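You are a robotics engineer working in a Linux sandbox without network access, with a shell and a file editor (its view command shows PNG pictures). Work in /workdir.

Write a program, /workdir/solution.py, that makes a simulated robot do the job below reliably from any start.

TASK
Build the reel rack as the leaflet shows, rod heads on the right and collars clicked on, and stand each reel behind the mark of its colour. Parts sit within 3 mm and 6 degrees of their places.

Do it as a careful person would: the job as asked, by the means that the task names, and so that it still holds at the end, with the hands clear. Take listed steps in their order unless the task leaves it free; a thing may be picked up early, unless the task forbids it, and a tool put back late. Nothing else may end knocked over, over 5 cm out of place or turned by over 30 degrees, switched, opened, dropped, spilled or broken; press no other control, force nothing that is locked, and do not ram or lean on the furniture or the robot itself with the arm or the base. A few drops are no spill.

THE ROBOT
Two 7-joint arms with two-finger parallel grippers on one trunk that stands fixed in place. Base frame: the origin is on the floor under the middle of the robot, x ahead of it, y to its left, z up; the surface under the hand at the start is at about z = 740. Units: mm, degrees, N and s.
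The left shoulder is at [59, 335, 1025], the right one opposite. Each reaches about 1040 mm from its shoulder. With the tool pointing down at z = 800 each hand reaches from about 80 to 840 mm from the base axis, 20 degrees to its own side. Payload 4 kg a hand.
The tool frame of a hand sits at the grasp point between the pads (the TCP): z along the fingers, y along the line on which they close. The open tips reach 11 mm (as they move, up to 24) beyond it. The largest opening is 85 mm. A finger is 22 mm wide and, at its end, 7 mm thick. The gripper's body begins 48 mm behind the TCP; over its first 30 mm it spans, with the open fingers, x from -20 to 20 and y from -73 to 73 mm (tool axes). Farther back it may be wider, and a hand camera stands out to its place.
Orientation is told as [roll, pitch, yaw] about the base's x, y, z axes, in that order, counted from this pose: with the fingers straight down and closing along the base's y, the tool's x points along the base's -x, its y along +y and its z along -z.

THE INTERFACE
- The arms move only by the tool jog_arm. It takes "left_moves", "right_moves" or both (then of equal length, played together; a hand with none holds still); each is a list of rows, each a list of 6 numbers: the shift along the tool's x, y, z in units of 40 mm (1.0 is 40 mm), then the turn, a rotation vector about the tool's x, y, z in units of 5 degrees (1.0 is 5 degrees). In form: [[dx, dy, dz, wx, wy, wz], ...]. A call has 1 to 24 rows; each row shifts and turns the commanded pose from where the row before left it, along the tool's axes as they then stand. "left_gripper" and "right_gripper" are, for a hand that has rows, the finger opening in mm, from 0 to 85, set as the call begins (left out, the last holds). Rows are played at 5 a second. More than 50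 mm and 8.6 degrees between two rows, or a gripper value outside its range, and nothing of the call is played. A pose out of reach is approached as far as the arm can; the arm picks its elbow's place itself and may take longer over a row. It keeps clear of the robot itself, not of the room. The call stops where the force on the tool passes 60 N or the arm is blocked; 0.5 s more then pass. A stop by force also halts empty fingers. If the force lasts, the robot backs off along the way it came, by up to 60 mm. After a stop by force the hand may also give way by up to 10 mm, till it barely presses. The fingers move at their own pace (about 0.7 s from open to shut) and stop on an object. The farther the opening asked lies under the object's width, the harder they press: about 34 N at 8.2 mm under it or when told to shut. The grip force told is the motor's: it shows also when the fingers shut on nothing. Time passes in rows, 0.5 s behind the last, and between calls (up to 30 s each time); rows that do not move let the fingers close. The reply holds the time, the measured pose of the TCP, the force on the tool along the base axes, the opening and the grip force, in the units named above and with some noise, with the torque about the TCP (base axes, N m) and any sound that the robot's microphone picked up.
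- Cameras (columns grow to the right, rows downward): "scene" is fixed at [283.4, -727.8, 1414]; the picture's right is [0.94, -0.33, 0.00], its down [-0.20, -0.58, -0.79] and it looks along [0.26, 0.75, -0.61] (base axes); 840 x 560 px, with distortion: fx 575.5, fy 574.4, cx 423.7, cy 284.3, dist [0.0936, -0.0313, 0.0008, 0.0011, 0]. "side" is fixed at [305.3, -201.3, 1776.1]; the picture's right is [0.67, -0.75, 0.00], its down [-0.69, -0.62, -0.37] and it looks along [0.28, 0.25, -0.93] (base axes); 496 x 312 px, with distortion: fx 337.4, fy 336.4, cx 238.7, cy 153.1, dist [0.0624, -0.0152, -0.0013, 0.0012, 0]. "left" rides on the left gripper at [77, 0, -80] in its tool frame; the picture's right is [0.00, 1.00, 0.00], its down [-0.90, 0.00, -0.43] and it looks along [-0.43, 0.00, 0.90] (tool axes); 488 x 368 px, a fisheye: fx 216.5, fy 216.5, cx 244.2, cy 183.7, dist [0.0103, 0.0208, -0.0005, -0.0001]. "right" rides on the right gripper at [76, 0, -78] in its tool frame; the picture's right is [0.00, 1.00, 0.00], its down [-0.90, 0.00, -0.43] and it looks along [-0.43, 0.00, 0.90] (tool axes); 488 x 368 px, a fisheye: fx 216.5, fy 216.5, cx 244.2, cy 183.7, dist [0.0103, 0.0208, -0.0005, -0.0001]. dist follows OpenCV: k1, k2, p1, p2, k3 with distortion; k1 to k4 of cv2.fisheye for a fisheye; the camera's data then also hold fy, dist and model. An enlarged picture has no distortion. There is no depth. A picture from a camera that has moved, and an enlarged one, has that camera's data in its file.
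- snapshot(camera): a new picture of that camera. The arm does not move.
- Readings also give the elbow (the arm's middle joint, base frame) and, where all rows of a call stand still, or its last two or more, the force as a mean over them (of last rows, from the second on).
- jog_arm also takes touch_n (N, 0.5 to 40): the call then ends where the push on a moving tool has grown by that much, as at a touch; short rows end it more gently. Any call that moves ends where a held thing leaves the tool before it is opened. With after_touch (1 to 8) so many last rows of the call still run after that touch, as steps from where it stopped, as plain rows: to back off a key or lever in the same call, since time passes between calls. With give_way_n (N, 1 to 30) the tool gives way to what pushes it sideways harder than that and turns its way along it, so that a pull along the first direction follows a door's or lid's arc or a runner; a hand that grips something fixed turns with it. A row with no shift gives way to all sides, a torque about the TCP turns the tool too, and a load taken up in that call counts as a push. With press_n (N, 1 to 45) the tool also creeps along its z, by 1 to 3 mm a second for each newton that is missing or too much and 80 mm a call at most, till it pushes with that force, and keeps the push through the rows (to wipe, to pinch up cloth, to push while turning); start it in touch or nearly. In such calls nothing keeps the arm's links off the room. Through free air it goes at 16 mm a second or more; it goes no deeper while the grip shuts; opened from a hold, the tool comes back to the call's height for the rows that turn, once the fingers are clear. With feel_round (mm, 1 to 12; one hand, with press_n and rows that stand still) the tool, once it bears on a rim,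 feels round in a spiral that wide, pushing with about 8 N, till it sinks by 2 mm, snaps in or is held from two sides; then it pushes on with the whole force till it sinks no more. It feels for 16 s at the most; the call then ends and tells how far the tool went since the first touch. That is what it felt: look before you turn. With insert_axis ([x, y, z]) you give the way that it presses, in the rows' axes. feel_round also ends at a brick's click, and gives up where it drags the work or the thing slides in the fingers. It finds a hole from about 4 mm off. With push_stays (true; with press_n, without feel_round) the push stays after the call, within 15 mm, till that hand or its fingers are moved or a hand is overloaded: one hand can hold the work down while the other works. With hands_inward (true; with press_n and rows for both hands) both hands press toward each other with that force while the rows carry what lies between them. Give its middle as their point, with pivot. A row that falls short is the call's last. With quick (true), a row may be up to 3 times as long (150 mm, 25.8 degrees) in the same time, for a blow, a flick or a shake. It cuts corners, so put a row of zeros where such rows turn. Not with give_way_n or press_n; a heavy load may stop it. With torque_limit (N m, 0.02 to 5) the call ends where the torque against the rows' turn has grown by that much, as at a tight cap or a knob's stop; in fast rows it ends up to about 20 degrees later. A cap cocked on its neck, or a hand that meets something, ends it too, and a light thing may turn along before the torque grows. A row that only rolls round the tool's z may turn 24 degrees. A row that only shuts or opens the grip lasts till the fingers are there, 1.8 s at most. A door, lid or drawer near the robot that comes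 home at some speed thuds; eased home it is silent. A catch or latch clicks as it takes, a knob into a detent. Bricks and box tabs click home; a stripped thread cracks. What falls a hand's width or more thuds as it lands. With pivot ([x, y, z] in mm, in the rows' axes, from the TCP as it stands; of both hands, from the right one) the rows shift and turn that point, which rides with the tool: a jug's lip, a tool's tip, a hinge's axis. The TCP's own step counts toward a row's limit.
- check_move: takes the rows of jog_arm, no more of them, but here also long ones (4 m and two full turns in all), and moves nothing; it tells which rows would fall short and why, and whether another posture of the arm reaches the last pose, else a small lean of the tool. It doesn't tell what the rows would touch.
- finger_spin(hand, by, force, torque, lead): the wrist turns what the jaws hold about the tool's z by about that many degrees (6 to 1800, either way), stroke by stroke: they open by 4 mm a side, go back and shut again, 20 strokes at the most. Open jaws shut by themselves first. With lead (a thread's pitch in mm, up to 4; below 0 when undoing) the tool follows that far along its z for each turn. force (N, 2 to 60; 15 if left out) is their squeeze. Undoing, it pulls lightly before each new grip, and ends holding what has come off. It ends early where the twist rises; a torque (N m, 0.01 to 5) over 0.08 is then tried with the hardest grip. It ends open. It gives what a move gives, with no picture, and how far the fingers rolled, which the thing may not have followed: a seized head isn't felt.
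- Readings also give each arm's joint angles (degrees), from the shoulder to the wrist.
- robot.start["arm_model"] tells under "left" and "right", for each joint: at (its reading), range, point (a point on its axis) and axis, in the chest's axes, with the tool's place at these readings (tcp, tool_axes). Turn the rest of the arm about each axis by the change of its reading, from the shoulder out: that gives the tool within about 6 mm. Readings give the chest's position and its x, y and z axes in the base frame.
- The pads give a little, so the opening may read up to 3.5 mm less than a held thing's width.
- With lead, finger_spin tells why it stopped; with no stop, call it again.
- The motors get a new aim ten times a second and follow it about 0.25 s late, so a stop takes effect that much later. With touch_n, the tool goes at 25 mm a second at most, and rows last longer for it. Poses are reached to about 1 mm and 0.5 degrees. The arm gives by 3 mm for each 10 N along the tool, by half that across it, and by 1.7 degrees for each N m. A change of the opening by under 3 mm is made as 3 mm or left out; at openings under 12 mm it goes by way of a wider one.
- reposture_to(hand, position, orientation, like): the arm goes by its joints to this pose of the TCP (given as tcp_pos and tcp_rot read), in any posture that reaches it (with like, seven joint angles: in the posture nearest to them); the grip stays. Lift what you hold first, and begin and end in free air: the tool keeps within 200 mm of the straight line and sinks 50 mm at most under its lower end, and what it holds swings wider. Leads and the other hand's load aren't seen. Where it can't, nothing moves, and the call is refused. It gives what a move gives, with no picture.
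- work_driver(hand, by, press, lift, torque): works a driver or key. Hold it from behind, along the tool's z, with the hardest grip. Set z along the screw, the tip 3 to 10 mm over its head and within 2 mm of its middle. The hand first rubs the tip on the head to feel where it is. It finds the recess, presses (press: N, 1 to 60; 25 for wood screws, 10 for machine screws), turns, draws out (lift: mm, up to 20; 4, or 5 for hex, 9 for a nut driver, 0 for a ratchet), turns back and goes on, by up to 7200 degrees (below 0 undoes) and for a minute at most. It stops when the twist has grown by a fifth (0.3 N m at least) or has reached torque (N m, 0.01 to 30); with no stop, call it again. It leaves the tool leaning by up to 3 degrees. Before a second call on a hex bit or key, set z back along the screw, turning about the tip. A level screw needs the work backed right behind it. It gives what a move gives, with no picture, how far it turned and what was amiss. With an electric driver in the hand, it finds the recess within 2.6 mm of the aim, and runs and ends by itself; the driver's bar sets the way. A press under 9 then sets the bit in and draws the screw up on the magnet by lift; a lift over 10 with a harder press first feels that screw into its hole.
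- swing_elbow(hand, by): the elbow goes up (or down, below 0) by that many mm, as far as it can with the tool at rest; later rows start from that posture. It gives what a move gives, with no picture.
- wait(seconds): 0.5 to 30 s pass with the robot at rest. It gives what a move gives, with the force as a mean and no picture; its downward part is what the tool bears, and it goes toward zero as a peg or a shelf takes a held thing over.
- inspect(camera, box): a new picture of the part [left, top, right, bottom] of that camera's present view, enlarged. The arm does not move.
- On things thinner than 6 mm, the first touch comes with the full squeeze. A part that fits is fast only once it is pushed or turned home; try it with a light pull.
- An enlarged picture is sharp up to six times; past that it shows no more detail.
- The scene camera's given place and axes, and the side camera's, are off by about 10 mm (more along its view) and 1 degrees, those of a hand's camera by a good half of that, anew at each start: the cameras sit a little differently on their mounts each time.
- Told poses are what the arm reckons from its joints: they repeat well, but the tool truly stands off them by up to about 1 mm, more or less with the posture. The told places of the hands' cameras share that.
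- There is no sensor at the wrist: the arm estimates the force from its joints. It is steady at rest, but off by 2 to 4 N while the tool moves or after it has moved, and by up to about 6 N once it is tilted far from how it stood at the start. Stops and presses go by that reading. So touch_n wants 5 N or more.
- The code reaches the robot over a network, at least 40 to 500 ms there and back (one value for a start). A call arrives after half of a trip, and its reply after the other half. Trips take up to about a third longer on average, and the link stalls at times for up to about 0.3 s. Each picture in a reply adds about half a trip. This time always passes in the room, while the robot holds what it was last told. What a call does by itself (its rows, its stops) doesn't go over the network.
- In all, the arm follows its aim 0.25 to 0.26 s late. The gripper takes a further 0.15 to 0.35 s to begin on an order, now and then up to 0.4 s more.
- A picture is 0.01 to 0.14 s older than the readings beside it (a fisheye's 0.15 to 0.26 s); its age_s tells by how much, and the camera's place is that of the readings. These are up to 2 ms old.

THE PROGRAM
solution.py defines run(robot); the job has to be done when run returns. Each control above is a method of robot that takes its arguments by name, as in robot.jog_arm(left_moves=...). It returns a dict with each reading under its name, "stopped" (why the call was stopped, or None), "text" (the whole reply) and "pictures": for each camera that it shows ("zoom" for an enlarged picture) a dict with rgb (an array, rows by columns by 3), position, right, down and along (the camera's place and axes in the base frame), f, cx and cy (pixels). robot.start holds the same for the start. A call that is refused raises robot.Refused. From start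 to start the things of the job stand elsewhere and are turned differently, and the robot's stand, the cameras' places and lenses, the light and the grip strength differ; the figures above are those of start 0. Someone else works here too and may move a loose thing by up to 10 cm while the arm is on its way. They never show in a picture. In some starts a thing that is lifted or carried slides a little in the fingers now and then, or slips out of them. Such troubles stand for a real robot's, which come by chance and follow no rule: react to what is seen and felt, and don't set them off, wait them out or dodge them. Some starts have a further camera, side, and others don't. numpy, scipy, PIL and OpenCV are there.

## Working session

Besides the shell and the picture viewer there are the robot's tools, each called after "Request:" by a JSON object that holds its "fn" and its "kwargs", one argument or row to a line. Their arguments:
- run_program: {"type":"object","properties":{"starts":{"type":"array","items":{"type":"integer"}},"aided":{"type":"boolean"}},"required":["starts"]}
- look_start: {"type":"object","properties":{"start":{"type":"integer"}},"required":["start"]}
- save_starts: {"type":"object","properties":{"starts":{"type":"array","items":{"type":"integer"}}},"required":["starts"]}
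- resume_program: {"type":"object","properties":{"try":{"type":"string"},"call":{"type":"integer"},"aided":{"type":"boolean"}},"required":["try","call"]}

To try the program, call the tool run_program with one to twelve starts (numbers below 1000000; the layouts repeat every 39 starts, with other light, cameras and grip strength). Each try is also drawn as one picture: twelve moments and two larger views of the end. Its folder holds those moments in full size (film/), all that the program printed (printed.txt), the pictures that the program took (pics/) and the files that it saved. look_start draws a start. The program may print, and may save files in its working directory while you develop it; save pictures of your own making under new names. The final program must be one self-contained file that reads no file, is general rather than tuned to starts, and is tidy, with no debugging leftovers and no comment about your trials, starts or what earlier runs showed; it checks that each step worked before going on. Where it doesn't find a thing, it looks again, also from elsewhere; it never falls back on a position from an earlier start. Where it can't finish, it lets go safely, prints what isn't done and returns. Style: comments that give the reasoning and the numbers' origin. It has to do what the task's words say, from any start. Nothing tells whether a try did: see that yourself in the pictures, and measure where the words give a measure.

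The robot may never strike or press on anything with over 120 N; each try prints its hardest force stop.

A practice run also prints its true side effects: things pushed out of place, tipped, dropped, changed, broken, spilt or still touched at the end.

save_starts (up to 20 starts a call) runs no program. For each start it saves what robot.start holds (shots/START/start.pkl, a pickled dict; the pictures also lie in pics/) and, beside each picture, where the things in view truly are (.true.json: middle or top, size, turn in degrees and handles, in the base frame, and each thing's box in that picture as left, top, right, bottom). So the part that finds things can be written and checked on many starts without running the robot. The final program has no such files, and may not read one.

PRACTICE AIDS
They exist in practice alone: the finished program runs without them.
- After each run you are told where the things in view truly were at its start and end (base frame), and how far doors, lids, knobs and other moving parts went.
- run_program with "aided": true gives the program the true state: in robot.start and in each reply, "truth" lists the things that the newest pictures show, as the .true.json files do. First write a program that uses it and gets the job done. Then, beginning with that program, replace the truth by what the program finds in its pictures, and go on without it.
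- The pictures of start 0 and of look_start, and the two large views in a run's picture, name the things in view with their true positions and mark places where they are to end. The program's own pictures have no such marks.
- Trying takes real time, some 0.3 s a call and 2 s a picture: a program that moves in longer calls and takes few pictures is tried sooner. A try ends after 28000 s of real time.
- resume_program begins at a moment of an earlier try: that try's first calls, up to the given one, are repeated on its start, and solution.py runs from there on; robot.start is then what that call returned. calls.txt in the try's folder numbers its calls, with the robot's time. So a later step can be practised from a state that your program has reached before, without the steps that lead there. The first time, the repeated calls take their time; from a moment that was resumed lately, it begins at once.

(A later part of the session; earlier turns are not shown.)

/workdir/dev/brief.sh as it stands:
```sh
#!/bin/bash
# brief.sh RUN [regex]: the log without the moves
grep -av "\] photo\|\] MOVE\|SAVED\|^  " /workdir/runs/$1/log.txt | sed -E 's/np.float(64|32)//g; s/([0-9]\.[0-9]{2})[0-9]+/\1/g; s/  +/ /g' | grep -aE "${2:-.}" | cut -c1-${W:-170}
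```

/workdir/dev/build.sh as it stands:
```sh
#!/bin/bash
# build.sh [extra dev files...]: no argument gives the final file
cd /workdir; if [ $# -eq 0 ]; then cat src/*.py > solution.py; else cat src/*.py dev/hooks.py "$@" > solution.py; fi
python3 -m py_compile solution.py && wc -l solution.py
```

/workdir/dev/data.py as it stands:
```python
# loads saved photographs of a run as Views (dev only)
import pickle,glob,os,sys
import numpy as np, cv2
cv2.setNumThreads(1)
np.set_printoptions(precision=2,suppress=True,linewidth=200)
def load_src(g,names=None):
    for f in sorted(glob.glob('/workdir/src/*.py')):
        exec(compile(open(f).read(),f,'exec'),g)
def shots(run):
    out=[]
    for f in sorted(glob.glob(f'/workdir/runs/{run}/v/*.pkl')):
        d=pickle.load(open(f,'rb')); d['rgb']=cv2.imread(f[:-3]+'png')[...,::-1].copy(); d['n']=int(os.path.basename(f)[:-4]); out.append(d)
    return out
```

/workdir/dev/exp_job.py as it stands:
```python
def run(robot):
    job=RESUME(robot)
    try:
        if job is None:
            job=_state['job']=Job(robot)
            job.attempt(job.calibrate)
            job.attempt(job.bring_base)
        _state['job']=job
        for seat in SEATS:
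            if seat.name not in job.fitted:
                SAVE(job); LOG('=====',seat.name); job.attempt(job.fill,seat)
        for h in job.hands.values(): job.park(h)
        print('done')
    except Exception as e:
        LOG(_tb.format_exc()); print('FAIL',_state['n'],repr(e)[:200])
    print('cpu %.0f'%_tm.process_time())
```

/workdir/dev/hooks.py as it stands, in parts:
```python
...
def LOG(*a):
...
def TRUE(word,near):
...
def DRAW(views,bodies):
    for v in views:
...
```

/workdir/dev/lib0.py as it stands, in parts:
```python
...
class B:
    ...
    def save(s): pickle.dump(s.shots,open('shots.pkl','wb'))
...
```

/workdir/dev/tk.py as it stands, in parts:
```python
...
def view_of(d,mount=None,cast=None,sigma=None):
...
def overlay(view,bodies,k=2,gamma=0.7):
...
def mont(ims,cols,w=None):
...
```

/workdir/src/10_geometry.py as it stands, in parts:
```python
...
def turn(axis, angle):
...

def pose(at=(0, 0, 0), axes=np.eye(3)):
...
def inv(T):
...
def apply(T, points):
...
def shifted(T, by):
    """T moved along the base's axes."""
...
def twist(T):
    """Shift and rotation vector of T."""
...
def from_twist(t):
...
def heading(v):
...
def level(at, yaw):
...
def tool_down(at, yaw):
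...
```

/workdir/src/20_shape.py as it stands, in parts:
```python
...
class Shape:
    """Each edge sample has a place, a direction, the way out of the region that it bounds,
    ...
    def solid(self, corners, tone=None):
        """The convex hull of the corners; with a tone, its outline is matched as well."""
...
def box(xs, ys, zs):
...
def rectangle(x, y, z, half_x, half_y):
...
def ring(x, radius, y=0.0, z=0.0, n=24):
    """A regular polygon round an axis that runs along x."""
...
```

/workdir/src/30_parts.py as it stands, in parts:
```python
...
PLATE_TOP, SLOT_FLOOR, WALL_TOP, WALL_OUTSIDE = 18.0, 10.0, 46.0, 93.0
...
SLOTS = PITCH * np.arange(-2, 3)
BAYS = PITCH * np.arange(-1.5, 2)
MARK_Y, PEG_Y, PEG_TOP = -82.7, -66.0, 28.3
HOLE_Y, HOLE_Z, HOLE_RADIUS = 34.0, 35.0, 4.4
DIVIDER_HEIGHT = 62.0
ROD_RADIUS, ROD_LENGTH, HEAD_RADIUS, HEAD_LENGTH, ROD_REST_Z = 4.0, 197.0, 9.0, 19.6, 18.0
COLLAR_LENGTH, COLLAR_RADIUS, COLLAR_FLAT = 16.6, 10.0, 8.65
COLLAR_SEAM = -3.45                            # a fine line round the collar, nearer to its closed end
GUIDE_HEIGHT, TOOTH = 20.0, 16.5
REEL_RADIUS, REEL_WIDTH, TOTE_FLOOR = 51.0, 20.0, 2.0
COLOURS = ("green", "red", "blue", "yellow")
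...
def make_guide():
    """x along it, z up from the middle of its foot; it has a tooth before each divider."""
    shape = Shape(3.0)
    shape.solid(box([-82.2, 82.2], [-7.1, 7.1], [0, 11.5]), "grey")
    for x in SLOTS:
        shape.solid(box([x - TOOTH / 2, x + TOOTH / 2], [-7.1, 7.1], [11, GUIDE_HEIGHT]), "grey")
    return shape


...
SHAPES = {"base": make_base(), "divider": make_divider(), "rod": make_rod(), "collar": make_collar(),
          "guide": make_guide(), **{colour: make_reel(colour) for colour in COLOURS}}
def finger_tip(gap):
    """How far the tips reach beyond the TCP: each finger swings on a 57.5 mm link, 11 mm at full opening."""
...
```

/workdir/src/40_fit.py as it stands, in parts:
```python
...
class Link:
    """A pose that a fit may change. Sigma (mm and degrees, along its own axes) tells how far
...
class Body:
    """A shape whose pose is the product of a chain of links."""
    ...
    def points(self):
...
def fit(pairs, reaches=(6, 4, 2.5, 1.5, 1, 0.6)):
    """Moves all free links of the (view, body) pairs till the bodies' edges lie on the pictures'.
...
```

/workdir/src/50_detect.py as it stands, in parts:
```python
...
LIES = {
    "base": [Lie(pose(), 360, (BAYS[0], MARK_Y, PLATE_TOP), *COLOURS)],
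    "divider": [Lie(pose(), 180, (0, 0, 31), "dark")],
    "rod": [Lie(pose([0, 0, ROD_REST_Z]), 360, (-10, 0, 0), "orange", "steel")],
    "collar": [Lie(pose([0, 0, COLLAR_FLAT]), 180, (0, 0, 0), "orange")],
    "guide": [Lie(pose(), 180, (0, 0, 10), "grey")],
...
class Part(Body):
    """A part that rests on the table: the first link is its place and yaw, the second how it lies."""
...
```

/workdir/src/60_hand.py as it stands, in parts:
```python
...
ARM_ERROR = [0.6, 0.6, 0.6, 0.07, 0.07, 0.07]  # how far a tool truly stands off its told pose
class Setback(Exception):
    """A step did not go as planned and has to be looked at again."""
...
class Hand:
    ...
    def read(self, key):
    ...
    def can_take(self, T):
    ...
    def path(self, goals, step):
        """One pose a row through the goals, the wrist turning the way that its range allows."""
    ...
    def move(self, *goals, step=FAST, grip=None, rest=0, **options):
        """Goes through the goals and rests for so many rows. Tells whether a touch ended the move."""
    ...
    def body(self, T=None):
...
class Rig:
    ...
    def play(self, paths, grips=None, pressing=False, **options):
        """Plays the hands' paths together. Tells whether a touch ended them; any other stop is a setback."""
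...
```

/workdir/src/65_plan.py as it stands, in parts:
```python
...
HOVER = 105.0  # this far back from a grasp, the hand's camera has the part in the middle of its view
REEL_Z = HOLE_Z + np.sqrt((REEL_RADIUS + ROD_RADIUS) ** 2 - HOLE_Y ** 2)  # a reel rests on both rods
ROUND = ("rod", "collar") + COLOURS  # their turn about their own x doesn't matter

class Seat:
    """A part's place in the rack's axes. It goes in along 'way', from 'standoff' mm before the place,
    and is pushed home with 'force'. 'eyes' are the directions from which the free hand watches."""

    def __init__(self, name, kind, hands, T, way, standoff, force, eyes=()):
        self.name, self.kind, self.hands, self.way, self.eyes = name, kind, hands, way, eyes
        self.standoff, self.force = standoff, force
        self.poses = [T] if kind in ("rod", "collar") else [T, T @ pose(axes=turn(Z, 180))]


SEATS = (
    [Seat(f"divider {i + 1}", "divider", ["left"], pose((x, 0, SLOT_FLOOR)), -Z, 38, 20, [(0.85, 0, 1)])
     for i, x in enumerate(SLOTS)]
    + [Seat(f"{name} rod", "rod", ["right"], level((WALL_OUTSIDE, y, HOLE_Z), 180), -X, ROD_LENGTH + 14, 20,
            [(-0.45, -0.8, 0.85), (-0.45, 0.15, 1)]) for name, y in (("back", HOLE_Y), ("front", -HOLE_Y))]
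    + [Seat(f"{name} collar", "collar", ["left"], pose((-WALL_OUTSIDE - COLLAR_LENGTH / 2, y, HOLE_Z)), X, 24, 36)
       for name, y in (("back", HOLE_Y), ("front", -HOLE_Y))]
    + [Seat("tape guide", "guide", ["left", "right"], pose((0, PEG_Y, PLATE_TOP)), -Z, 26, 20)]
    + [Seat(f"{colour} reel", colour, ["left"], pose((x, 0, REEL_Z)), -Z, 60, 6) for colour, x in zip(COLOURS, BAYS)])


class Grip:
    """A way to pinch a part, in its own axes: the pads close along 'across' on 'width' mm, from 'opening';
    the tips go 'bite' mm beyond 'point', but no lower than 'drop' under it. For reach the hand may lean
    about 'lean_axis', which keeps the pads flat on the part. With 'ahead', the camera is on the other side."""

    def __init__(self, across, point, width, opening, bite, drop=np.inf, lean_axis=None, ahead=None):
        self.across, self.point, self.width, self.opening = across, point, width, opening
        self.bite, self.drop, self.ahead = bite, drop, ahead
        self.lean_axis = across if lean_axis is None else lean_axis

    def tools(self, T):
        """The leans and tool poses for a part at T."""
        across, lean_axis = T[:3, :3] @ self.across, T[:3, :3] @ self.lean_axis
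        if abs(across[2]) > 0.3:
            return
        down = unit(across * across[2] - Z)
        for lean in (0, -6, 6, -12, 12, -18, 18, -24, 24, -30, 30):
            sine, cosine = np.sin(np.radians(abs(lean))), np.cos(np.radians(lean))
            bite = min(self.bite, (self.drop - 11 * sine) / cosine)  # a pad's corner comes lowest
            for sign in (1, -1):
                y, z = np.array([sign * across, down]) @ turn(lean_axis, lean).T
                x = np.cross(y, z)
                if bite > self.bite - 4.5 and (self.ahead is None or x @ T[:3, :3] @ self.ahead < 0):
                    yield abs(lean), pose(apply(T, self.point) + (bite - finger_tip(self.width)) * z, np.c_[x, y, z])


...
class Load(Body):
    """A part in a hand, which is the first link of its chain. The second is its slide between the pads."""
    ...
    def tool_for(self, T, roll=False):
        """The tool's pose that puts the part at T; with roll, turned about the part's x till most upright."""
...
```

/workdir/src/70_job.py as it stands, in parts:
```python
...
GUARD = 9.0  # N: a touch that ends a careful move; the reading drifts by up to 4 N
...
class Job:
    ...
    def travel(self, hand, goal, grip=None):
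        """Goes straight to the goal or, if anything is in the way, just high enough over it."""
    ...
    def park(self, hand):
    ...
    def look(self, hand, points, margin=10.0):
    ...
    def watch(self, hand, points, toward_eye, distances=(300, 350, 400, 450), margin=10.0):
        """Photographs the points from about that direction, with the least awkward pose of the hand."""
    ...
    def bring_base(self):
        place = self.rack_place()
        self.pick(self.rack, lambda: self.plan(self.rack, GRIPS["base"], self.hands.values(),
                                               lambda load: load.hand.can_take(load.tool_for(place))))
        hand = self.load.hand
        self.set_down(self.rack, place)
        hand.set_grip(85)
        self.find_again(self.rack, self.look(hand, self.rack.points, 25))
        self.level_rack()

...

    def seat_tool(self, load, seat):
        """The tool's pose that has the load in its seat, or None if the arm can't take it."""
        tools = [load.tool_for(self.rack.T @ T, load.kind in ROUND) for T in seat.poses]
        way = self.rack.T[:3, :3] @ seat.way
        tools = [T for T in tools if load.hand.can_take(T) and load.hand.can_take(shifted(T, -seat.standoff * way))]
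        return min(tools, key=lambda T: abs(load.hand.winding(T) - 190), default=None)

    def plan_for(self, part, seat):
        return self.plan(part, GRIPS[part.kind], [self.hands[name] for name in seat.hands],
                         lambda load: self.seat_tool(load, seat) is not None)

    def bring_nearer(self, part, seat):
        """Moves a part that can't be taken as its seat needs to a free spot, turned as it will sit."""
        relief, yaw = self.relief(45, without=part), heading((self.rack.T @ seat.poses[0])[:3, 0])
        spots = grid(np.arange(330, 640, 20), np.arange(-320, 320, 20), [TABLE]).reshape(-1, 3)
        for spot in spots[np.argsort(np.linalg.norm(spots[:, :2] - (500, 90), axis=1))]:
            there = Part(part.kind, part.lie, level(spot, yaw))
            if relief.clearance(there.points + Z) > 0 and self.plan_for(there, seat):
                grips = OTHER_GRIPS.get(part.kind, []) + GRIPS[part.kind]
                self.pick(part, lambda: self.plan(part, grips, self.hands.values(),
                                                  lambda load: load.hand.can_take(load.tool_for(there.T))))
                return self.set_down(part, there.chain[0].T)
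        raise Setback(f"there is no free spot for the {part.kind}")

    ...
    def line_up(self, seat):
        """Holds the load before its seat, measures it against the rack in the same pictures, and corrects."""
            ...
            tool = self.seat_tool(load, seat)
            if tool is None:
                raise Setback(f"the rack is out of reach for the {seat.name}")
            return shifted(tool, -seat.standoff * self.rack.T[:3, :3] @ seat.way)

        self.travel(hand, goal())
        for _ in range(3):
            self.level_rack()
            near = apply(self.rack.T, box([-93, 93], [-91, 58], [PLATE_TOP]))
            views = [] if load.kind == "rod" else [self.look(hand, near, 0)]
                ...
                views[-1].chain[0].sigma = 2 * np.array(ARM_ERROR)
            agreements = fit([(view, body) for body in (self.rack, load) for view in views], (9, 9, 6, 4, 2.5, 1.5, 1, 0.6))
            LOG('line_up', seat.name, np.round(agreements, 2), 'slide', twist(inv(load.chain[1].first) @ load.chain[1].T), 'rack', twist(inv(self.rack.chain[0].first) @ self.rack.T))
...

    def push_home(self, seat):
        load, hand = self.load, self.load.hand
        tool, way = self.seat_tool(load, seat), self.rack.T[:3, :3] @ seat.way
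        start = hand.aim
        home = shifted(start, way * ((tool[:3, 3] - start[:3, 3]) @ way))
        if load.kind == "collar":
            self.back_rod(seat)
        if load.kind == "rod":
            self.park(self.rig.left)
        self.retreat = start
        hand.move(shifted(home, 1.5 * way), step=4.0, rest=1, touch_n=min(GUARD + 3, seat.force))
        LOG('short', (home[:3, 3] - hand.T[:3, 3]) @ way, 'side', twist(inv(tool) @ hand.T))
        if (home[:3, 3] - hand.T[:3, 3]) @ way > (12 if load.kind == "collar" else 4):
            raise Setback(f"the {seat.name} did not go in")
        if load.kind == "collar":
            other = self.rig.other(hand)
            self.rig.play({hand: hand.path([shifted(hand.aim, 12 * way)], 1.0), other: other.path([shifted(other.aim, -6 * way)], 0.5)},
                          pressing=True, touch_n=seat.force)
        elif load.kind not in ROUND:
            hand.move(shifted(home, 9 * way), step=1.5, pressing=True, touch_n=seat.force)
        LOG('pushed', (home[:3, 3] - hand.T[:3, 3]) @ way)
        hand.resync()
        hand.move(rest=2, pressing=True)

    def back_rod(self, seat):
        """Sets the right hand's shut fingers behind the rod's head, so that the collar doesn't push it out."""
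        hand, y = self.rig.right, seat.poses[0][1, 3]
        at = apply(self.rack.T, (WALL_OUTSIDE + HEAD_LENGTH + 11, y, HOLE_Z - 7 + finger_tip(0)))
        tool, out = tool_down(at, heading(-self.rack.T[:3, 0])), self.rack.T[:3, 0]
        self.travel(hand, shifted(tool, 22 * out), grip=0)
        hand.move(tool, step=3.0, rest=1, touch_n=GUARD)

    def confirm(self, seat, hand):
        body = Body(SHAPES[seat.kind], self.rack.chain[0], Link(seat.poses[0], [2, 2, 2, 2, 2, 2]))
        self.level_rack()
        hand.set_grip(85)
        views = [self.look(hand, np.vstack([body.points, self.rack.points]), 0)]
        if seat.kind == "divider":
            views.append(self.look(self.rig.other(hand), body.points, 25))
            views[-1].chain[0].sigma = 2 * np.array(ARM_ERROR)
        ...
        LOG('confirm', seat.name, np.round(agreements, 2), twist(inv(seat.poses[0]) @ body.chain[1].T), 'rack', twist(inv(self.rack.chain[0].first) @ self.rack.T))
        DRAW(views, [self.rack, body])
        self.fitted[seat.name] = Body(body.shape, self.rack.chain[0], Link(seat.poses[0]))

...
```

View /workdir/tmp/m.png

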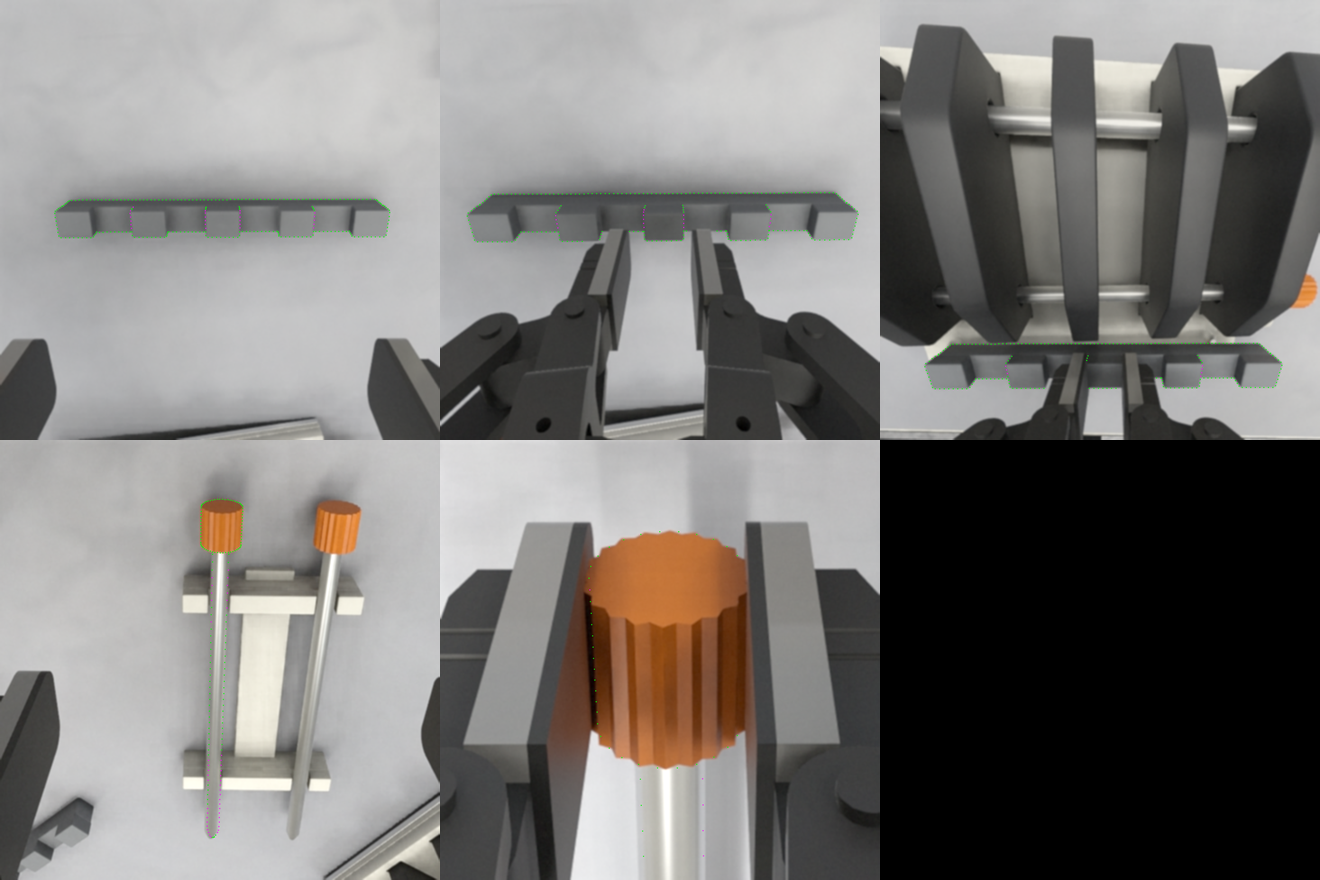

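```bash
cd /workdir && python3 - <<'E'
p='src/30_parts.py'; s=open(p).read()
s=s.replace("ROD_RADIUS, ROD_LENGTH, HEAD_RADIUS, HEAD_LENGTH, ROD_REST_Z = 4.0, 197.0, 9.0, 19.6, 18.0","ROD_RADIUS, ROD_LENGTH, HEAD_RADIUS, HEAD_LENGTH, ROD_REST_Z = 4.0, 199.0, 8.9, 17.8, 18.0\nROD_Z = 34.0                                   # a rod lies at the bottom of its holes")
s=s.replace("GUIDE_HEIGHT, TOOTH = 20.0, 16.5","GUIDE_HEIGHT, TOOTH = 19.8, 17.0")
s=s.replace('''    shape.solid(box([-82.2, 82.2], [-7.1, 7.1], [0, 11.5]), "grey")
    for x in SLOTS:
        shape.solid(box([x - TOOTH / 2, x + TOOTH / 2], [-7.1, 7.1], [11, GUIDE_HEIGHT]), "grey")''','''    shape.solid(box([-81.3, 81.3], [-6.8, 6.8], [0, 11.8]), "grey")
    for x in SLOTS:  # a tooth's root lies within the bar, so that it adds no edges
        shape.solid(rectangle(x, 0, GUIDE_HEIGHT, TOOTH / 2, 6.8) + rectangle(x, 0, 9, 7.7, 6.5), "grey")''')
open(p,'w').write(s)
p='src/65_plan.py'; s=open(p).read()
s=s.replace("REEL_Z = HOLE_Z +","REEL_Z = ROD_Z +").replace("level((WALL_OUTSIDE, y, HOLE_Z), 180)","level((WALL_OUTSIDE, y, ROD_Z + 0.5), 180)").replace("COLLAR_LENGTH / 2, y, HOLE_Z)","COLLAR_LENGTH / 2, y, ROD_Z)")
open(p,'w').write(s)
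E
cat > dev/dbg4.py <<'E'
from tk import *
S={d['n']:d for d in shots('011_start5')}
ims=[]
for ns in [(187,190,193),(190,193)]:
    vs=[view_of(S[n],sigma=None if n==187 else 2*np.array(ARM_ERROR)) for n in ns]
    d=S[187]; rack=Part('base',LIES['base'][0],d['rack'])
    pinch=pose((0,0,finger_tip(18)-8)); T=d['load'][2]@pose((-1.8,0,0))
    load=Body(SHAPES['rod'],Link(d['tool']),Link(pinch,Load.SLIDE),Link(inv(d['tool']@pinch)@T))
    fitted=[Body(SHAPES[s.kind],rack.chain[0],Link(s.poses[0])) for s in SEATS[:6]]
    for v in vs: v.screens+=[rack,load]+fitted
    a=fit([(v,b) for b in (rack,load) for v in vs],(9, 9, 6, 4, 2.5, 1.5, 1, 0.6))
    print(np.round(a,2),twist(inv(load.chain[1].first)@load.chain[1].T),apply(load.T,(199,0,0)),apply(T,(199,0,0)),[twist(inv(v.chain[0].first)@v.chain[0].T) for v in vs])
    ims+=[overlay(v,[rack,load]) for v in vs]
mont(ims[:3],3,440).save('/workdir/tmp/m.png')
E
cd dev; python3 dbg4.py
```

```text
[0.   0.92 1.   0.65 0.58 0.86] [-0.73  0.71  0.13 -0.07 -0.89  0.36] [ 387.77 -204.78  777.27] [ 387.17 -205.5   774.16] [array([0., 0., 0., 0., 0., 0.]), array([ 0.35,  1.78, -0.05, -0.03, -0.03, -0.08]), array([ 1.5 ,  0.37,  0.08, -0.02,  0.06, -0.04])]
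[0.92 1.   0.59 0.91] [ 2.05  0.19 -0.41  0.   -0.3   0.05] [ 387.15 -207.55  775.67] [ 387.17 -205.5   774.16] [array([ 0.52,  0.41,  0.27, -0.01,  0.01, -0.01]), array([ 0.27,  0.76,  0.08, -0.04,  0.  , -0.03])]
```

```bash
cd /workdir && cat > dev/dbg4.py <<'E'
from tk import *
def mk(var):
    shape=Shape(2.0)
    shape.solid([ring(-HEAD_LENGTH,HEAD_RADIUS),ring(0,HEAD_RADIUS)],'orange'); shape.spacing=4
    L=ROD_LENGTH
    if var=='A': shape.solid([ring(x,r,n=12) for x,r in((-1,3.6),(L-6.4,3.6),(L,1.5))],'steel')
    if var in'BC':
        s2=Shape(4.0); s2.solid([ring(x,r,z=z,n=12) for x,r,z in((2,1.9,2.0),(L-6.4,1.9,2.0),(L-.5,.8,.7))],'light')
        shape.samples=np.vstack([shape.samples,s2.samples]); shape.tones=np.r_[shape.tones,s2.tones]
    if var in'CD': 
        s2=Shape(4.0); s2.solid([ring(x,r,n=12) for x,r in((2,4.1),(L-6.4,4.1),(L,1.6))],'dark')
        shape.samples=np.vstack([shape.samples,s2.samples]); shape.tones=np.r_[shape.tones,s2.tones]
    return shape
ims=[]
for run,ns in [('010_start0',(163,166)),('010_start5',(163,166)),('011_start5',(190,193)),('011_start5',(187,190,193))]:
  S={d['n']:d for d in shots(run)}
  for var in 'ABCD':
   for err in (np.zeros(6),np.array([1,0,3,0,1,0])):
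    vs=[view_of(S[n],sigma=None if n==187 else 2*np.array(ARM_ERROR)) for n in ns]
    d=S[ns[-1]]; rack=Part('base',LIES['base'][0],d['rack']); tool=d['other'][0]
    pinch=pose((0,0,finger_tip(18)-8)); T=d['load'][2]@pose((-1.8,0,0))
    T=T@pose(axes=turn(X,heading(T[2,1:3])-90))
    load=Body(mk(var),Link(tool),Link(pinch@from_twist(err),Load.SLIDE),Link(inv(tool@pinch)@T))
    fitted=[Body(SHAPES[s.kind],rack.chain[0],Link(s.poses[0])) for s in SEATS if s.name in d['fitted']]
    for v in vs: v.screens+=[rack,load]+fitted
    a=fit([(v,b) for b in (rack,load) for v in vs],(9, 9, 6, 4, 2.5, 1.5, 1, 0.6))
    print(run,var,np.round(a[len(vs):],2),twist(inv(pinch)@load.chain[1].T),apply(load.T,(199,0,0))-apply(T,(199,0,0)))
E
cd dev; python3 dbg4.py
```

```text
010_start0 A [0.66 0.84] [ 0.26 -0.01 -0.89 -0.01  0.02 -0.  ] [ 0.   -0.26  0.8 ]
010_start0 A [0.66 0.85] [ 0.28 -0.   -0.75 -0.   -0.01  0.  ] [ 0.01 -0.28  0.79]
010_start0 B [0.52 0.53] [-0.75  0.4  -0.64  0.01  0.17 -0.02] [-0.46  0.74  0.02]
010_start0 B [0.52 0.53] [-0.71  0.4  -0.51  0.01  0.14 -0.02] [-0.46  0.7  -0.  ]
010_start0 C [0.62 0.37] [-0.72 -0.   -0.98  0.13  0.25 -0.07] [-0.26  0.72  0.06]
010_start0 C [0.62 0.37] [-0.69 -0.   -0.87  0.13  0.23 -0.07] [-0.26  0.69  0.04]
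010_start0 D [0.54 0.54] [ 2.03 -1.17  6.32  0.03  0.62  0.18] [ 1.85 -2.07 -8.59]
010_start0 D [0.51 0.45] [-4.47 -0.44  4.43 -0.    0.42 -0.04] [ 0.3   4.45 -5.99]
010_start5 A [0.58 0.89] [ 4.2   0.35 -0.48  0.    0.13 -0.22] [-1.15 -4.21 -0.01]
010_start5 A [0.55 0.89] [ 4.16  0.35 -0.33 -0.    0.12 -0.19] [-1.04 -4.16 -0.11]
010_start5 B [0.83 0.8 ] [ 3.67  0.83 -0.28  0.06  0.39 -0.05] [-0.99 -3.68 -1.17]
010_start5 B [0.82 0.8 ] [ 3.69  0.8  -0.08  0.06  0.34 -0.07] [-1.03 -3.7  -1.18]
010_start5 C [0.78 0.75] [ 3.42  0.39 -0.32  0.14  0.26 -0.24] [-1.25 -3.42 -0.63]
010_start5 C [0.6  0.56] [-2.62  0.49 -0.48  0.1   0.36 -0.12] [-0.92  2.61 -0.83]
010_start5 D [0.52 0.55] [ 5.3  -0.36  9.46  0.01 -1.22  0.56] [ 2.43 -5.31 -5.01]
010_start5 D [0.43 0.6 ] [ 0.12 -0.53  6.26  0.01  0.93  0.28] [ 1.54 -0.13 -9.66]
011_start5 A [0.59 0.91] [ 2.14  0.25 -0.2   0.   -0.31  0.03] [-0.14 -2.14  1.33]
011_start5 A [0.59 0.91] [ 2.18  0.24  0.07  0.   -0.38  0.02] [-0.16 -2.17  1.33]
011_start5 B [1.   0.87] [ 2.16  0.56  0.57  0.04 -0.33  0.09] [-0.25 -2.16  0.65]
011_start5 B [1.   0.87] [ 2.18  0.53  0.99  0.04 -0.45  0.06] [-0.32 -2.17  0.67]
011_start5 C [0.81 0.86] [ 2.12  0.38 -0.65  0.17 -0.04  0.04] [-0.23 -2.12  0.79]
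011_start5 C [0.66 0.82] [-5.56  0.34  0.02  0.16 -0.28 -0.  ] [-0.34  5.57  1.02]
011_start5 D [1.   0.43] [ 4.46 -0.83  2.94  0.11  0.39  0.65] [ 3.2  -4.49 -4.39]
011_start5 D [0.45 0.42] [ 9.84 -0.65  7.08  0.02  0.32  0.6 ] [ 2.82 -9.87 -8.25]
011_start5 A [0.74 0.4  0.41] [-1.14  0.89  0.94 -0.03  0.19  0.52] [ 1.03  1.13 -1.64]
011_start5 A [0.77 0.4  0.41] [-1.2   0.89  1.   -0.01  0.18  0.51] [ 1.    1.19 -1.65]
011_start5 B [0.77 0.95 0.82] [ 1.41  1.8  -2.46  0.09  0.57  0.3 ] [-0.68 -1.43  0.35]
011_start5 B [0.8  0.95 0.82] [ 1.38  1.79 -2.42  0.09  0.56  0.3 ] [-0.68 -1.4   0.36]
011_start5 C [0.62 0.82 0.87] [-0.15  0.67 -0.36  0.09 -0.18  0.24] [0.22 0.15 1.02]
011_start5 C [0.6  0.66 0.82] [-0.45  0.67  0.06  0.08 -0.29  0.3 ] [0.42 0.45 1.  ]
011_start5 D [0.68 0.42 0.23] [-1.9   1.26  1.77 -0.1   2.21  1.79] [ 5.28  1.59 -9.9 ]
011_start5 D [0.66 0.42 0.23] [-1.94  1.26  1.82 -0.08  2.2   1.78] [ 5.27  1.64 -9.87]
```

```bash
cd /workdir && grep -a "line_up" runs/008_start1/log.txt runs/009_start4/log.txt runs/010_start0/log.txt| grep -a slide | sed -E 's/  +/ /g; s/.*log.txt://' | cut -c1-150
```

```text
[48 107s] line_up divider 1 [1. 1. 0.94 0.89 0.84 0.94] slide [-1.07 0.62 -0.26 0.65 0.36 0.18] rack [ 1.86 -0.06 -0.26 -0.09 0.08 -0.02]
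[72 140s] line_up divider 2 [0. 1. 1. 0. 0.83 0.93] slide [-0.22 0.82 -0.88 0.28 0.2 0.11] rack [-0.13 -0.16 -0.06 -0.07 0.04 -0.03]
[96 173s] line_up divider 3 [0.17 0.96 0.99 0. 0.88 0.95] slide [-0.1 0.78 -0.1 0.67 0.44 0.06] rack [ 0.08 -0.36 -0.14 -0.06 -0.02 -0.01]
[119 208s] line_up divider 4 [0. 0.92 0.91 0. 0.94 0.95] slide [0.25 0.11 5.05 0.34 0. 0.18] rack [-0.29 -0.11 0.07 -0.08 0.04 -0.03]
[140 240s] line_up divider 5 [1. 1. 0.88 0. 0.81 0.95] slide [ 0.39 0.57 -0.37 0.47 0.19 0.33] rack [ 0.13 0.06 -0.07 -0.06 0.03 -0.03]
[164 282s] line_up back rod [1. 1. 0.53 0.59] slide [ 1.65 -0.17 0.05 0. -0.12 -0.03] rack [-0.2 -0.34 -0.12 -0.01 0.01 0.04]
[44 104s] line_up divider 1 [0.96 0.92 0.57 0.97] slide [ 0.1 -0.41 -0.66 -0.04 -0.14 0.21] rack [-0.26 -0.02 0.39 0.04 0.01 -0. ]
[68 145s] line_up divider 2 [1. 1. 0.74 0.97] slide [ 0.55 -0.09 -0.06 -0.17 0.09 0.2 ] rack [-0. 0.08 0.22 0.02 0. -0. ]
[93 187s] line_up divider 3 [1. 1. 0.76 0.99] slide [-0.95 -0.29 -0.53 0.02 0.09 0.23] rack [ 0.04 0.16 0.18 -0.02 0.03 0.02]
[118 231s] line_up divider 4 [1. 0.91 0.81 0.92] slide [-0.31 -0.26 1.04 0.6 0.45 0.4 ] rack [ 0.29 0.05 0.22 -0.01 -0.01 -0.02]
[143 276s] line_up divider 5 [0.99 0.86 0.86 0.92] slide [ 0.21 -0.3 0.47 0.37 0.2 0.33] rack [-0.01 0.05 0.02 -0.04 0.04 0.01]
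[169 333s] line_up back rod [1. 0.99 0.58 0.78] slide [ 3.36 0.22 1.01 0.02 -0.18 -0.22] rack [ 0.82 0.23 -0.02 -0. 0.01 0.02]
[193 397s] line_up front rod [0.93 1. 0.6 0.73] slide [ 3.61 0.11 0.89 0.01 -0.31 -0.36] rack [-5.81 -0.08 -0.02 -0. 0.01 0.01]
[203 420s] line_up front rod [0.95 1. 0.62 0.79] slide [ 3.71 0.18 0.51 0.01 -0.13 -0.08] rack [ 0.01 -0.03 -0.02 -0. 0.01 0.01]
[44 105s] line_up divider 1 [0.98 0.95 0.94 0.93] slide [-0.21 -0.56 -1.52 -0.59 0.13 0.24] rack [ 0.26 -0.01 0.46 -0.07 0.01 -0.04]
[68 142s] line_up divider 2 [1. 1. 0.93 0.95] slide [-0.46 -0.28 -1.29 0.19 0.03 0.17] rack [ 0.04 0.01 0.3 -0.07 0.01 -0.01]
[92 180s] line_up divider 3 [1. 1. 0.94 0.95] slide [ 0.25 -0.33 -1.01 0.22 0.31 0.14] rack [-0.13 -0.09 0.08 -0.04 0. -0.01]
[116 219s] line_up divider 4 [0.99 0.92 0.92 0.94] slide [ 0.22 -0.54 -1.09 -0.15 -0.06 0.25] rack [-0.06 -0.12 0.3 -0.06 0.04 -0.03]
[141 261s] line_up divider 5 [1. 0.85 0.79 0.94] slide [-0.23 -0.39 -0.67 -0.49 0.16 0.26] rack [ 0.17 -0.27 0.31 -0.07 0.06 -0.04]
[166 309s] line_up back rod [1. 0.98 0.64 0.81] slide [ 0.1 -0.11 -0.72 -0.01 -0. -0.06] rack [ 0.03 -0.05 -0.06 0. 0.01 -0.06]
```

```bash
cd /workdir && python3 - <<'E'
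p='src/65_plan.py'; s=open(p).read()
a=s.index("class Seat"); b=s.index("class Grip")
s=s[:a]+'''class Seat:
    """A part's place in the rack's axes. It goes in along 'way', from 'standoff' mm before the place, with the
    hand's camera on the side 'camera'. 'eyes' are the directions from which the free hand watches."""

    def __init__(self, name, kind, hands, T, way, standoff, camera, eyes=()):
        self.name, self.kind, self.hands, self.T = name, kind, hands, T
        self.way, self.standoff, self.camera, self.eyes = way, standoff, camera, eyes


SEATS = (
    [Seat(f"divider {i + 1}", "divider", ["left"], pose((x, 0, SLOT_FLOOR)), -Z, 38, Y, [(0.85, 0, 1)])
     for i, x in enumerate(SLOTS)]
    + [Seat(f"{name} rod", "rod", ["right"], level((WALL_OUTSIDE, y, ROD_Z + 0.5), 180), -X, ROD_LENGTH + 14, X,
            [(-0.45, -0.8, 0.85), (-0.45, 0.15, 1)]) for name, y in (("back", HOLE_Y), ("front", -HOLE_Y))]
    + [Seat(f"{name} collar", "collar", ["left"], pose((-WALL_OUTSIDE - COLLAR_LENGTH / 2, y, ROD_Z)), X, 24, -X)
       for name, y in (("back", HOLE_Y), ("front", -HOLE_Y))]
    + [Seat("tape guide", "guide", ["left"], pose((0, PEG_Y, PLATE_TOP)), -Z, 26, -Y, [(0.85, -0.3, 0.9)])]
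    + [Seat(f"{colour} reel", colour, ["left"], pose((x, 0, REEL_Z)), -Z, 62, Y, [(0.85, 0, 1)])
       for colour, x in zip(COLOURS, BAYS)])


'''+s[b:]
open(p,'w').write(s)
p='src/70_job.py'; s=open(p).read()
a=s.index("    def seat_tool"); b=s.index("    def plan_for")
s=s[:a]+'''    def seat_tool(self, load, seat):
        """The tool's pose that has the load in its seat, or None if the arm can't take it."""
        turns = [0] if load.kind in ("rod", "collar") else [0, 180]
        tools = [load.tool_for(self.rack.T @ seat.T @ level((0, 0, 0), yaw), load.kind in ROUND) for yaw in turns]
        tool = max(tools, key=lambda T: T[:3, 0] @ self.rack.T[:3, :3] @ seat.camera)
        before = shifted(tool, -seat.standoff * self.rack.T[:3, :3] @ seat.way)
        return tool if load.hand.can_take(tool) and load.hand.can_take(before) else None

'''+s[b:]
s=s.replace("seat.poses[0]","seat.T")
a=s.index("            near = apply("); b=s.index("            agreements = fit([(view, body) for body in (self.rack, load)")
s=s[:a]+'''            plate = apply(self.rack.T, box([-93, 93], [-91, 58], [PLATE_TOP]))
            views = [] if load.kind == "rod" else [self.look(hand, plate, 0)]
            if load.kind == "collar":
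                views.append(self.look(hand, load.points))
            for eye in seat.eyes:
                other, lead = self.rig.other(hand), apply(load.T, (ROD_LENGTH if load.kind == "rod" else 0, 0, 0))
                reach = 90 if load.kind in COLOURS + ("guide",) else 70
                views.append(self.watch(other, lead + box([-reach, reach], [-reach, reach], [0]), self.rack.T[:3, :3] @ eye))
                views[-1].chain[0].sigma = 2 * np.array(ARM_ERROR)
                if load.kind == "rod":
                    views.append(self.look(other, apply(load.T, [(-HEAD_LENGTH, 0, 0), (70, 0, 0)]), 20))
                    views[-1].chain = views[-2].chain
'''+s[b:]
a=s.index("    def push_home"); b=s.index("    def confirm")
s=s[:a]+'''    def push_home(self, seat):
        load, hand = self.load, self.load.hand
        tool, way = self.seat_tool(load, seat), self.rack.T[:3, :3] @ seat.way
        start = hand.aim
        home = shifted(start, way * ((tool[:3, 3] - start[:3, 3]) @ way))
        if load.kind == "rod":
            self.park(self.rig.left)
        self.retreat = start
        hand.move(shifted(home, 1.5 * way), step=4.0, rest=1, touch_n=6 if load.kind in COLOURS else GUARD + 3)
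        LOG('short', (home[:3, 3] - hand.T[:3, 3]) @ way, 'side', twist(inv(tool) @ hand.T))
        if (home[:3, 3] - hand.T[:3, 3]) @ way > (12 if load.kind == "collar" else 4):
            raise Setback(f"the {seat.name} did not go in")
        if load.kind == "collar":
            other = self.rig.other(hand)
            a, b = hand.aim, other.aim
            for k in range(1, 13):
                self.rig.play({hand: [shifted(a, 2 * k * way)] * 3, other: [shifted(b, -2 * k * way)] * 3}, pressing=True)
                LOG('step', k, (home[:3, 3] - hand.T[:3, 3]) @ way, (other.T[:3, 3] - hand.T[:3, 3]) @ way, hand.read("mean force"), other.read("mean force"))
                if abs(hand.read("mean force") @ way) > 40:
                    break
            self.rig.play({hand: hand.path([a], 2.0), other: other.path([b], 2.0)}, pressing=True)
            DRAW([self.look(hand, load.points, 20)], [load])
        elif load.kind not in ROUND:
            rest = hand.aim
            hand.move(shifted(rest, 8 * way), rest, step=1.5, pressing=True)
        LOG('pushed', (home[:3, 3] - hand.T[:3, 3]) @ way)

    def back_rod(self, seat):
        """Sets the right hand's shut fingers behind the rod's head, so that the collar doesn't push it out."""
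        hand, y = self.rig.right, seat.T[1, 3]
        at = apply(self.rack.T, (WALL_OUTSIDE + HEAD_LENGTH + 11, y, ROD_Z - 7 + finger_tip(0)))
        tool, out = tool_down(at, heading(-self.rack.T[:3, 0])), self.rack.T[:3, 0]
        self.travel(hand, shifted(tool, 22 * out), grip=0)
        hand.move(tool, step=3.0, rest=1, touch_n=GUARD)

'''+s[b:]
s=s.replace('''        hand = self.load.hand
        self.line_up(seat)
''','''        hand = self.load.hand
        if seat.kind == "collar":
            self.back_rod(seat)
        self.line_up(seat)
''')
s=s.replace('''        if seat.kind == "divider":
            views.append(self.look(self.rig.other(hand), body.points, 25))''','''        if seat.kind not in ("rod", "collar"):
            views.append(self.look(self.rig.other(hand), body.points, 25))''')
s=s.replace("DRAW(views, [self.rack, body])","DRAW(views, [self.rack, body]); LOG('true', TRUE(seat.kind, body.points.mean(0)), 'rack', TRUE('base', self.rack.middle))")
open(p,'w').write(s)
E
dev/build.sh dev/exp_job.py
```

```text
1539 solution.py
```

Request:
{"fn": "resume_program", "kwargs": {
  "try": "010_start5",
  "call": 180,
  "aided": true
}}

```text
start 5: the program ran to its end; ended at 573 s after 120 calls; force stops 0; side effects: rack collar1 is still touched; picture: runs/012_start5/film.png
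truly, at the start (base frame, mm): reel rack base middle [475.0, -104.0, 763.0], turned -108.0 degrees; black divider middle [517.0, 282.0, 771.0], turned -80.0 degrees; black divider middle [576.0, 237.0, 771.0], turned -86.0 degrees; black divider middle [453.0, 64.0, 771.0], turned -62.0 degrees; black divider middle [476.0, 163.0, 771.0], turned -115.0 degrees; black divider middle [594.0, 41.0, 771.0], turned -80.0 degrees; steel rod middle [697.0, -305.0, 758.0], turned -4.0 degrees; steel rod middle [747.0, -307.0, 758.0], turned -4.0 degrees; grey tape guide middle [626.0, -127.0, 750.0], turned 85.0 degrees; blue reel middle [744.0, 287.0, 793.0], turned 25.0 degrees; yellow reel middle [734.0, 237.0, 793.0], turned 25.0 degrees; red reel middle [724.0, 187.0, 793.0], turned 25.0 degrees; green reel middle [715.0, 137.0, 793.0], turned 25.0 degrees; orange collar middle [781.0, 18.0, 749.0], turned 79.0 degrees; orange collar middle [728.0, 50.0, 749.0], turned 41.0 degrees; blue servo middle [561.0, 555.0, 757.0], turned -86.0 degrees
truly, at the end (base frame, mm): reel rack base middle [405.0, -100.0, 763.0], turned -90.0 degrees; black divider middle [421.0, -173.0, 781.0], turned -90.0 degrees; black divider middle [421.0, -137.0, 781.0], turned -90.0 degrees; black divider middle [422.0, -63.0, 781.0], turned -90.0 degrees; black divider middle [422.0, -100.0, 781.0], turned -90.0 degrees; black divider middle [422.0, -26.0, 781.0], turned -90.0 degrees; steel rod middle [456.0, -102.0, 773.0], turned 180.0 degrees; steel rod middle [388.0, -102.0, 773.0], turned 0.0 degrees; grey tape guide middle [626.0, -127.0, 750.0], turned 85.0 degrees; blue reel middle [744.0, 287.0, 793.0], turned 25.0 degrees; yellow reel middle [734.0, 237.0, 793.0], turned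 25.0 degrees; red reel middle [724.0, 187.0, 793.0], turned 25.0 degrees; green reel middle [715.0, 137.0, 793.0], turned 25.0 degrees; orange collar middle [456.0, 3.0, 773.0], turned 1.0 degrees; orange collar middle [374.0, 15.0, 774.0], turned 126.0 degrees; rod rest middle [721.0, -306.0, 750.0], turned -92.0 degrees
setback: the rack is not where it was
setback: the rack is not where it was
setback: the rack is not where it was
FAIL 300 Setback('too many setbacks')
cpu 5
```

```bash
cd /workdir; W=200 dev/brief.sh 012_start5; ls runs/012_start5/o | tr '\n' ' '
```

```text
[180 345s] RESUMED /workdir/runs/010_start5/st/180_t345.4.pkl t then 345.4 now 345.7
[180 345s] ===== front rod
[182 349s] find_again rod merit 0.79 [ 746.18 -305.65 758.01] yaw 88.08 true ([746.0, -307.0, 758.0], -3.0, 90)
[194 380s] line_up front rod [0.92 0. 0.99 0. 0.64 0.67 0.89 0. ] slide [ 3.39 0.48 0.43 0.01 -0.27 0.17] rack [ 3.05 1.15 0.05 -0. 0.01 0.03]
[202 403s] short 1.05 side [ 1.04 1.87 1.06 0.1 0.23 -0.14]
[202 403s] pushed 1.05
[207 410s] confirm front rod [0.93 0.91] [-0.4 0.03 -0.13 -0.03 0.43 0.4 ] rack [-3.2 -1.2 0.09 -0.04 0.04 -0.28]
[207 410s] true ([388.0, -102.0, 773.0], 0.0, 90) rack ([405.0, -99.0, 763.0], -90.0, 0)
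[207 410s] ===== back collar
[209 414s] seam [(0.00), (0.10)]
[209 414s] find_again collar merit 1.0 [779.41 16.98 748.81] yaw -83.97 true ([781.0, 18.0, 749.0], 79.0, 90)
[212 423s] seam [(0.00), (0.10)]
[212 423s] find_again collar merit 1.0 [779.78 18.85 748.89] yaw -83.95 true ([781.0, 18.0, 749.0], 79.0, 90)
[214 426s] second look collar 1.00
[224 447s] seam [(0.00), (0.11)]
[224 447s] find_again collar merit 1.0 [491.29 98.54 748.39] yaw -90.37 true ([492.0, 100.0, 749.0], 73.0, 90)
[226 450s] second look collar 1.00
[233 461s] line_up back collar [0.73 0.25 0.65 0.76] slide [-1.13 -0.4 -1.27 -0.15 0.93 -0.25] rack [ 3.09 -1.26 0.11 0. 0.02 -0.17]
[238 470s] short 0.93 side [ 0.94 0.28 0.08 0.3 0.03 -0.12]
[239 471s] step 1 0.73 229.19 [-0.25 7.24 0.86] [-0.4 -6.94 1.69]
[240 472s] step 2 0.83 228.99 [-0.67 10.31 0.4 ] [ -1.01 -10.31 2.64]
[241 474s] step 3 0.73 228.89 [-0.68 13.22 1.05] [ -1.09 -12.2 2.58]
[242 475s] step 4 0.64 228.80 [-1.83 16.01 2.25] [ -1.34 -15.37 4.9 ]
[243 476s] step 5 0.64 228.30 [-1.46 17.93 2.71] [ -1.62 -18.43 3.45]
[244 478s] step 6 0.64 228.20 [-2.26 20.67 3.7 ] [ -1.71 -21.59 5.58]
[245 479s] step 7 0.74 228.00 [-2.05 23.55 4.18] [ -2.5 -25.01 6.39]
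[246 481s] TEXT heard: snap
[246 481s] step 8 -0.96 225.99 [-3.05 24.49 4.99] [ -2.23 -26.55 6.51]
[247 482s] step 9 -1.05 225.40 [-3.82 27.22 5.31] [ -1.79 -29.57 6.59]
[248 484s] step 10 -1.05 225.20 [-3.99 30.49 6.11] [ -2.65 -31.81 7.09]
[249 485s] step 11 -1.05 224.90 [-4.17 33.76 6.93] [ -2.23 -34.74 7.19]
[250 486s] step 12 -1.05 224.80 [-5.61 36.97 8.01] [ -3.01 -38.41 7.7 ]
[252 490s] pushed -0.76
[258 499s] confirm back collar [0.91 1. ] [ 0. -0.09 -1.72 -0.04 -0.01 0.06] rack [-0.62 0.88 0.16 0.01 0.02 0.14]
[258 499s] true ([456.0, 3.0, 773.0], 1.0, 90) rack ([405.0, -100.0, 763.0], -90.0, 0)
[258 499s] ===== front collar
[260 502s] seam [(0.00), (0.10)]
[260 502s] find_again collar merit 1.0 [726.72 48.54 748.79] yaw -122.73 true ([728.0, 50.0, 749.0], 41.0, 90)
[263 512s] seam [(0.00), (0.09)]
[263 512s] find_again collar merit 1.0 [726.98 51.31 748.87] yaw -122.72 true ([728.0, 50.0, 749.0], 41.0, 90)
[265 515s] second look collar 0.98
[275 536s] seam [(0.00), (0.11)]
[275 536s] find_again collar merit 1.0 [490.05 97.19 748.37] yaw -90.41 true ([490.0, 99.0, 749.0], 73.0, 90)
[277 538s] second look collar 1.00
[284 552s] line_up front collar [0.1 0.17 0.63 0.74] slide [-1.01 -0.65 -1.03 -0.45 1.08 0.13] rack [-4.03 11.49 -0.01 -0. -0. 12.62]
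[284 552s] SETBACK the rack is not where it was
[289 559s] line_up front collar [0.8 0.17 0.66 0.74] slide [-0.76 -0.81 -0.58 -0.52 1.26 0.05] rack [ -1.88 -34.05 -0.11 0.01 -0.02 -13.01]
[295 565s] line_up front collar [0.17 0. 0.62 0.74] slide [-1.18 -0.76 -0.54 -0.6 1.29 0.08] rack [11.31 6.55 0.01 -0. 0. -0.41]
[295 565s] SETBACK the rack is not where it was
[300 572s] line_up front collar [0.26 0.33 0.66 0.74] slide [-1. -1. -1.09 -0.43 1.12 0.27] rack [-20.73 16.7 -0.02 -0.01 -0. 13.97]
[300 572s] SETBACK the rack is not where it was
[300 572s] Traceback (most recent call last):
<run_path>.Setback: too many setbacks
182.jpg 189.jpg 190.jpg 193.jpg 194.jpg 207.jpg 209.jpg 212.jpg 224.jpg 232.jpg 233.jpg 252.jpg 258.jpg 260.jpg 263.jpg 275.jpg 283.jpg 284.jpg 288.jpg 289.jpg 294.jpg 295.jpg 299.jpg 300.jpg 
```

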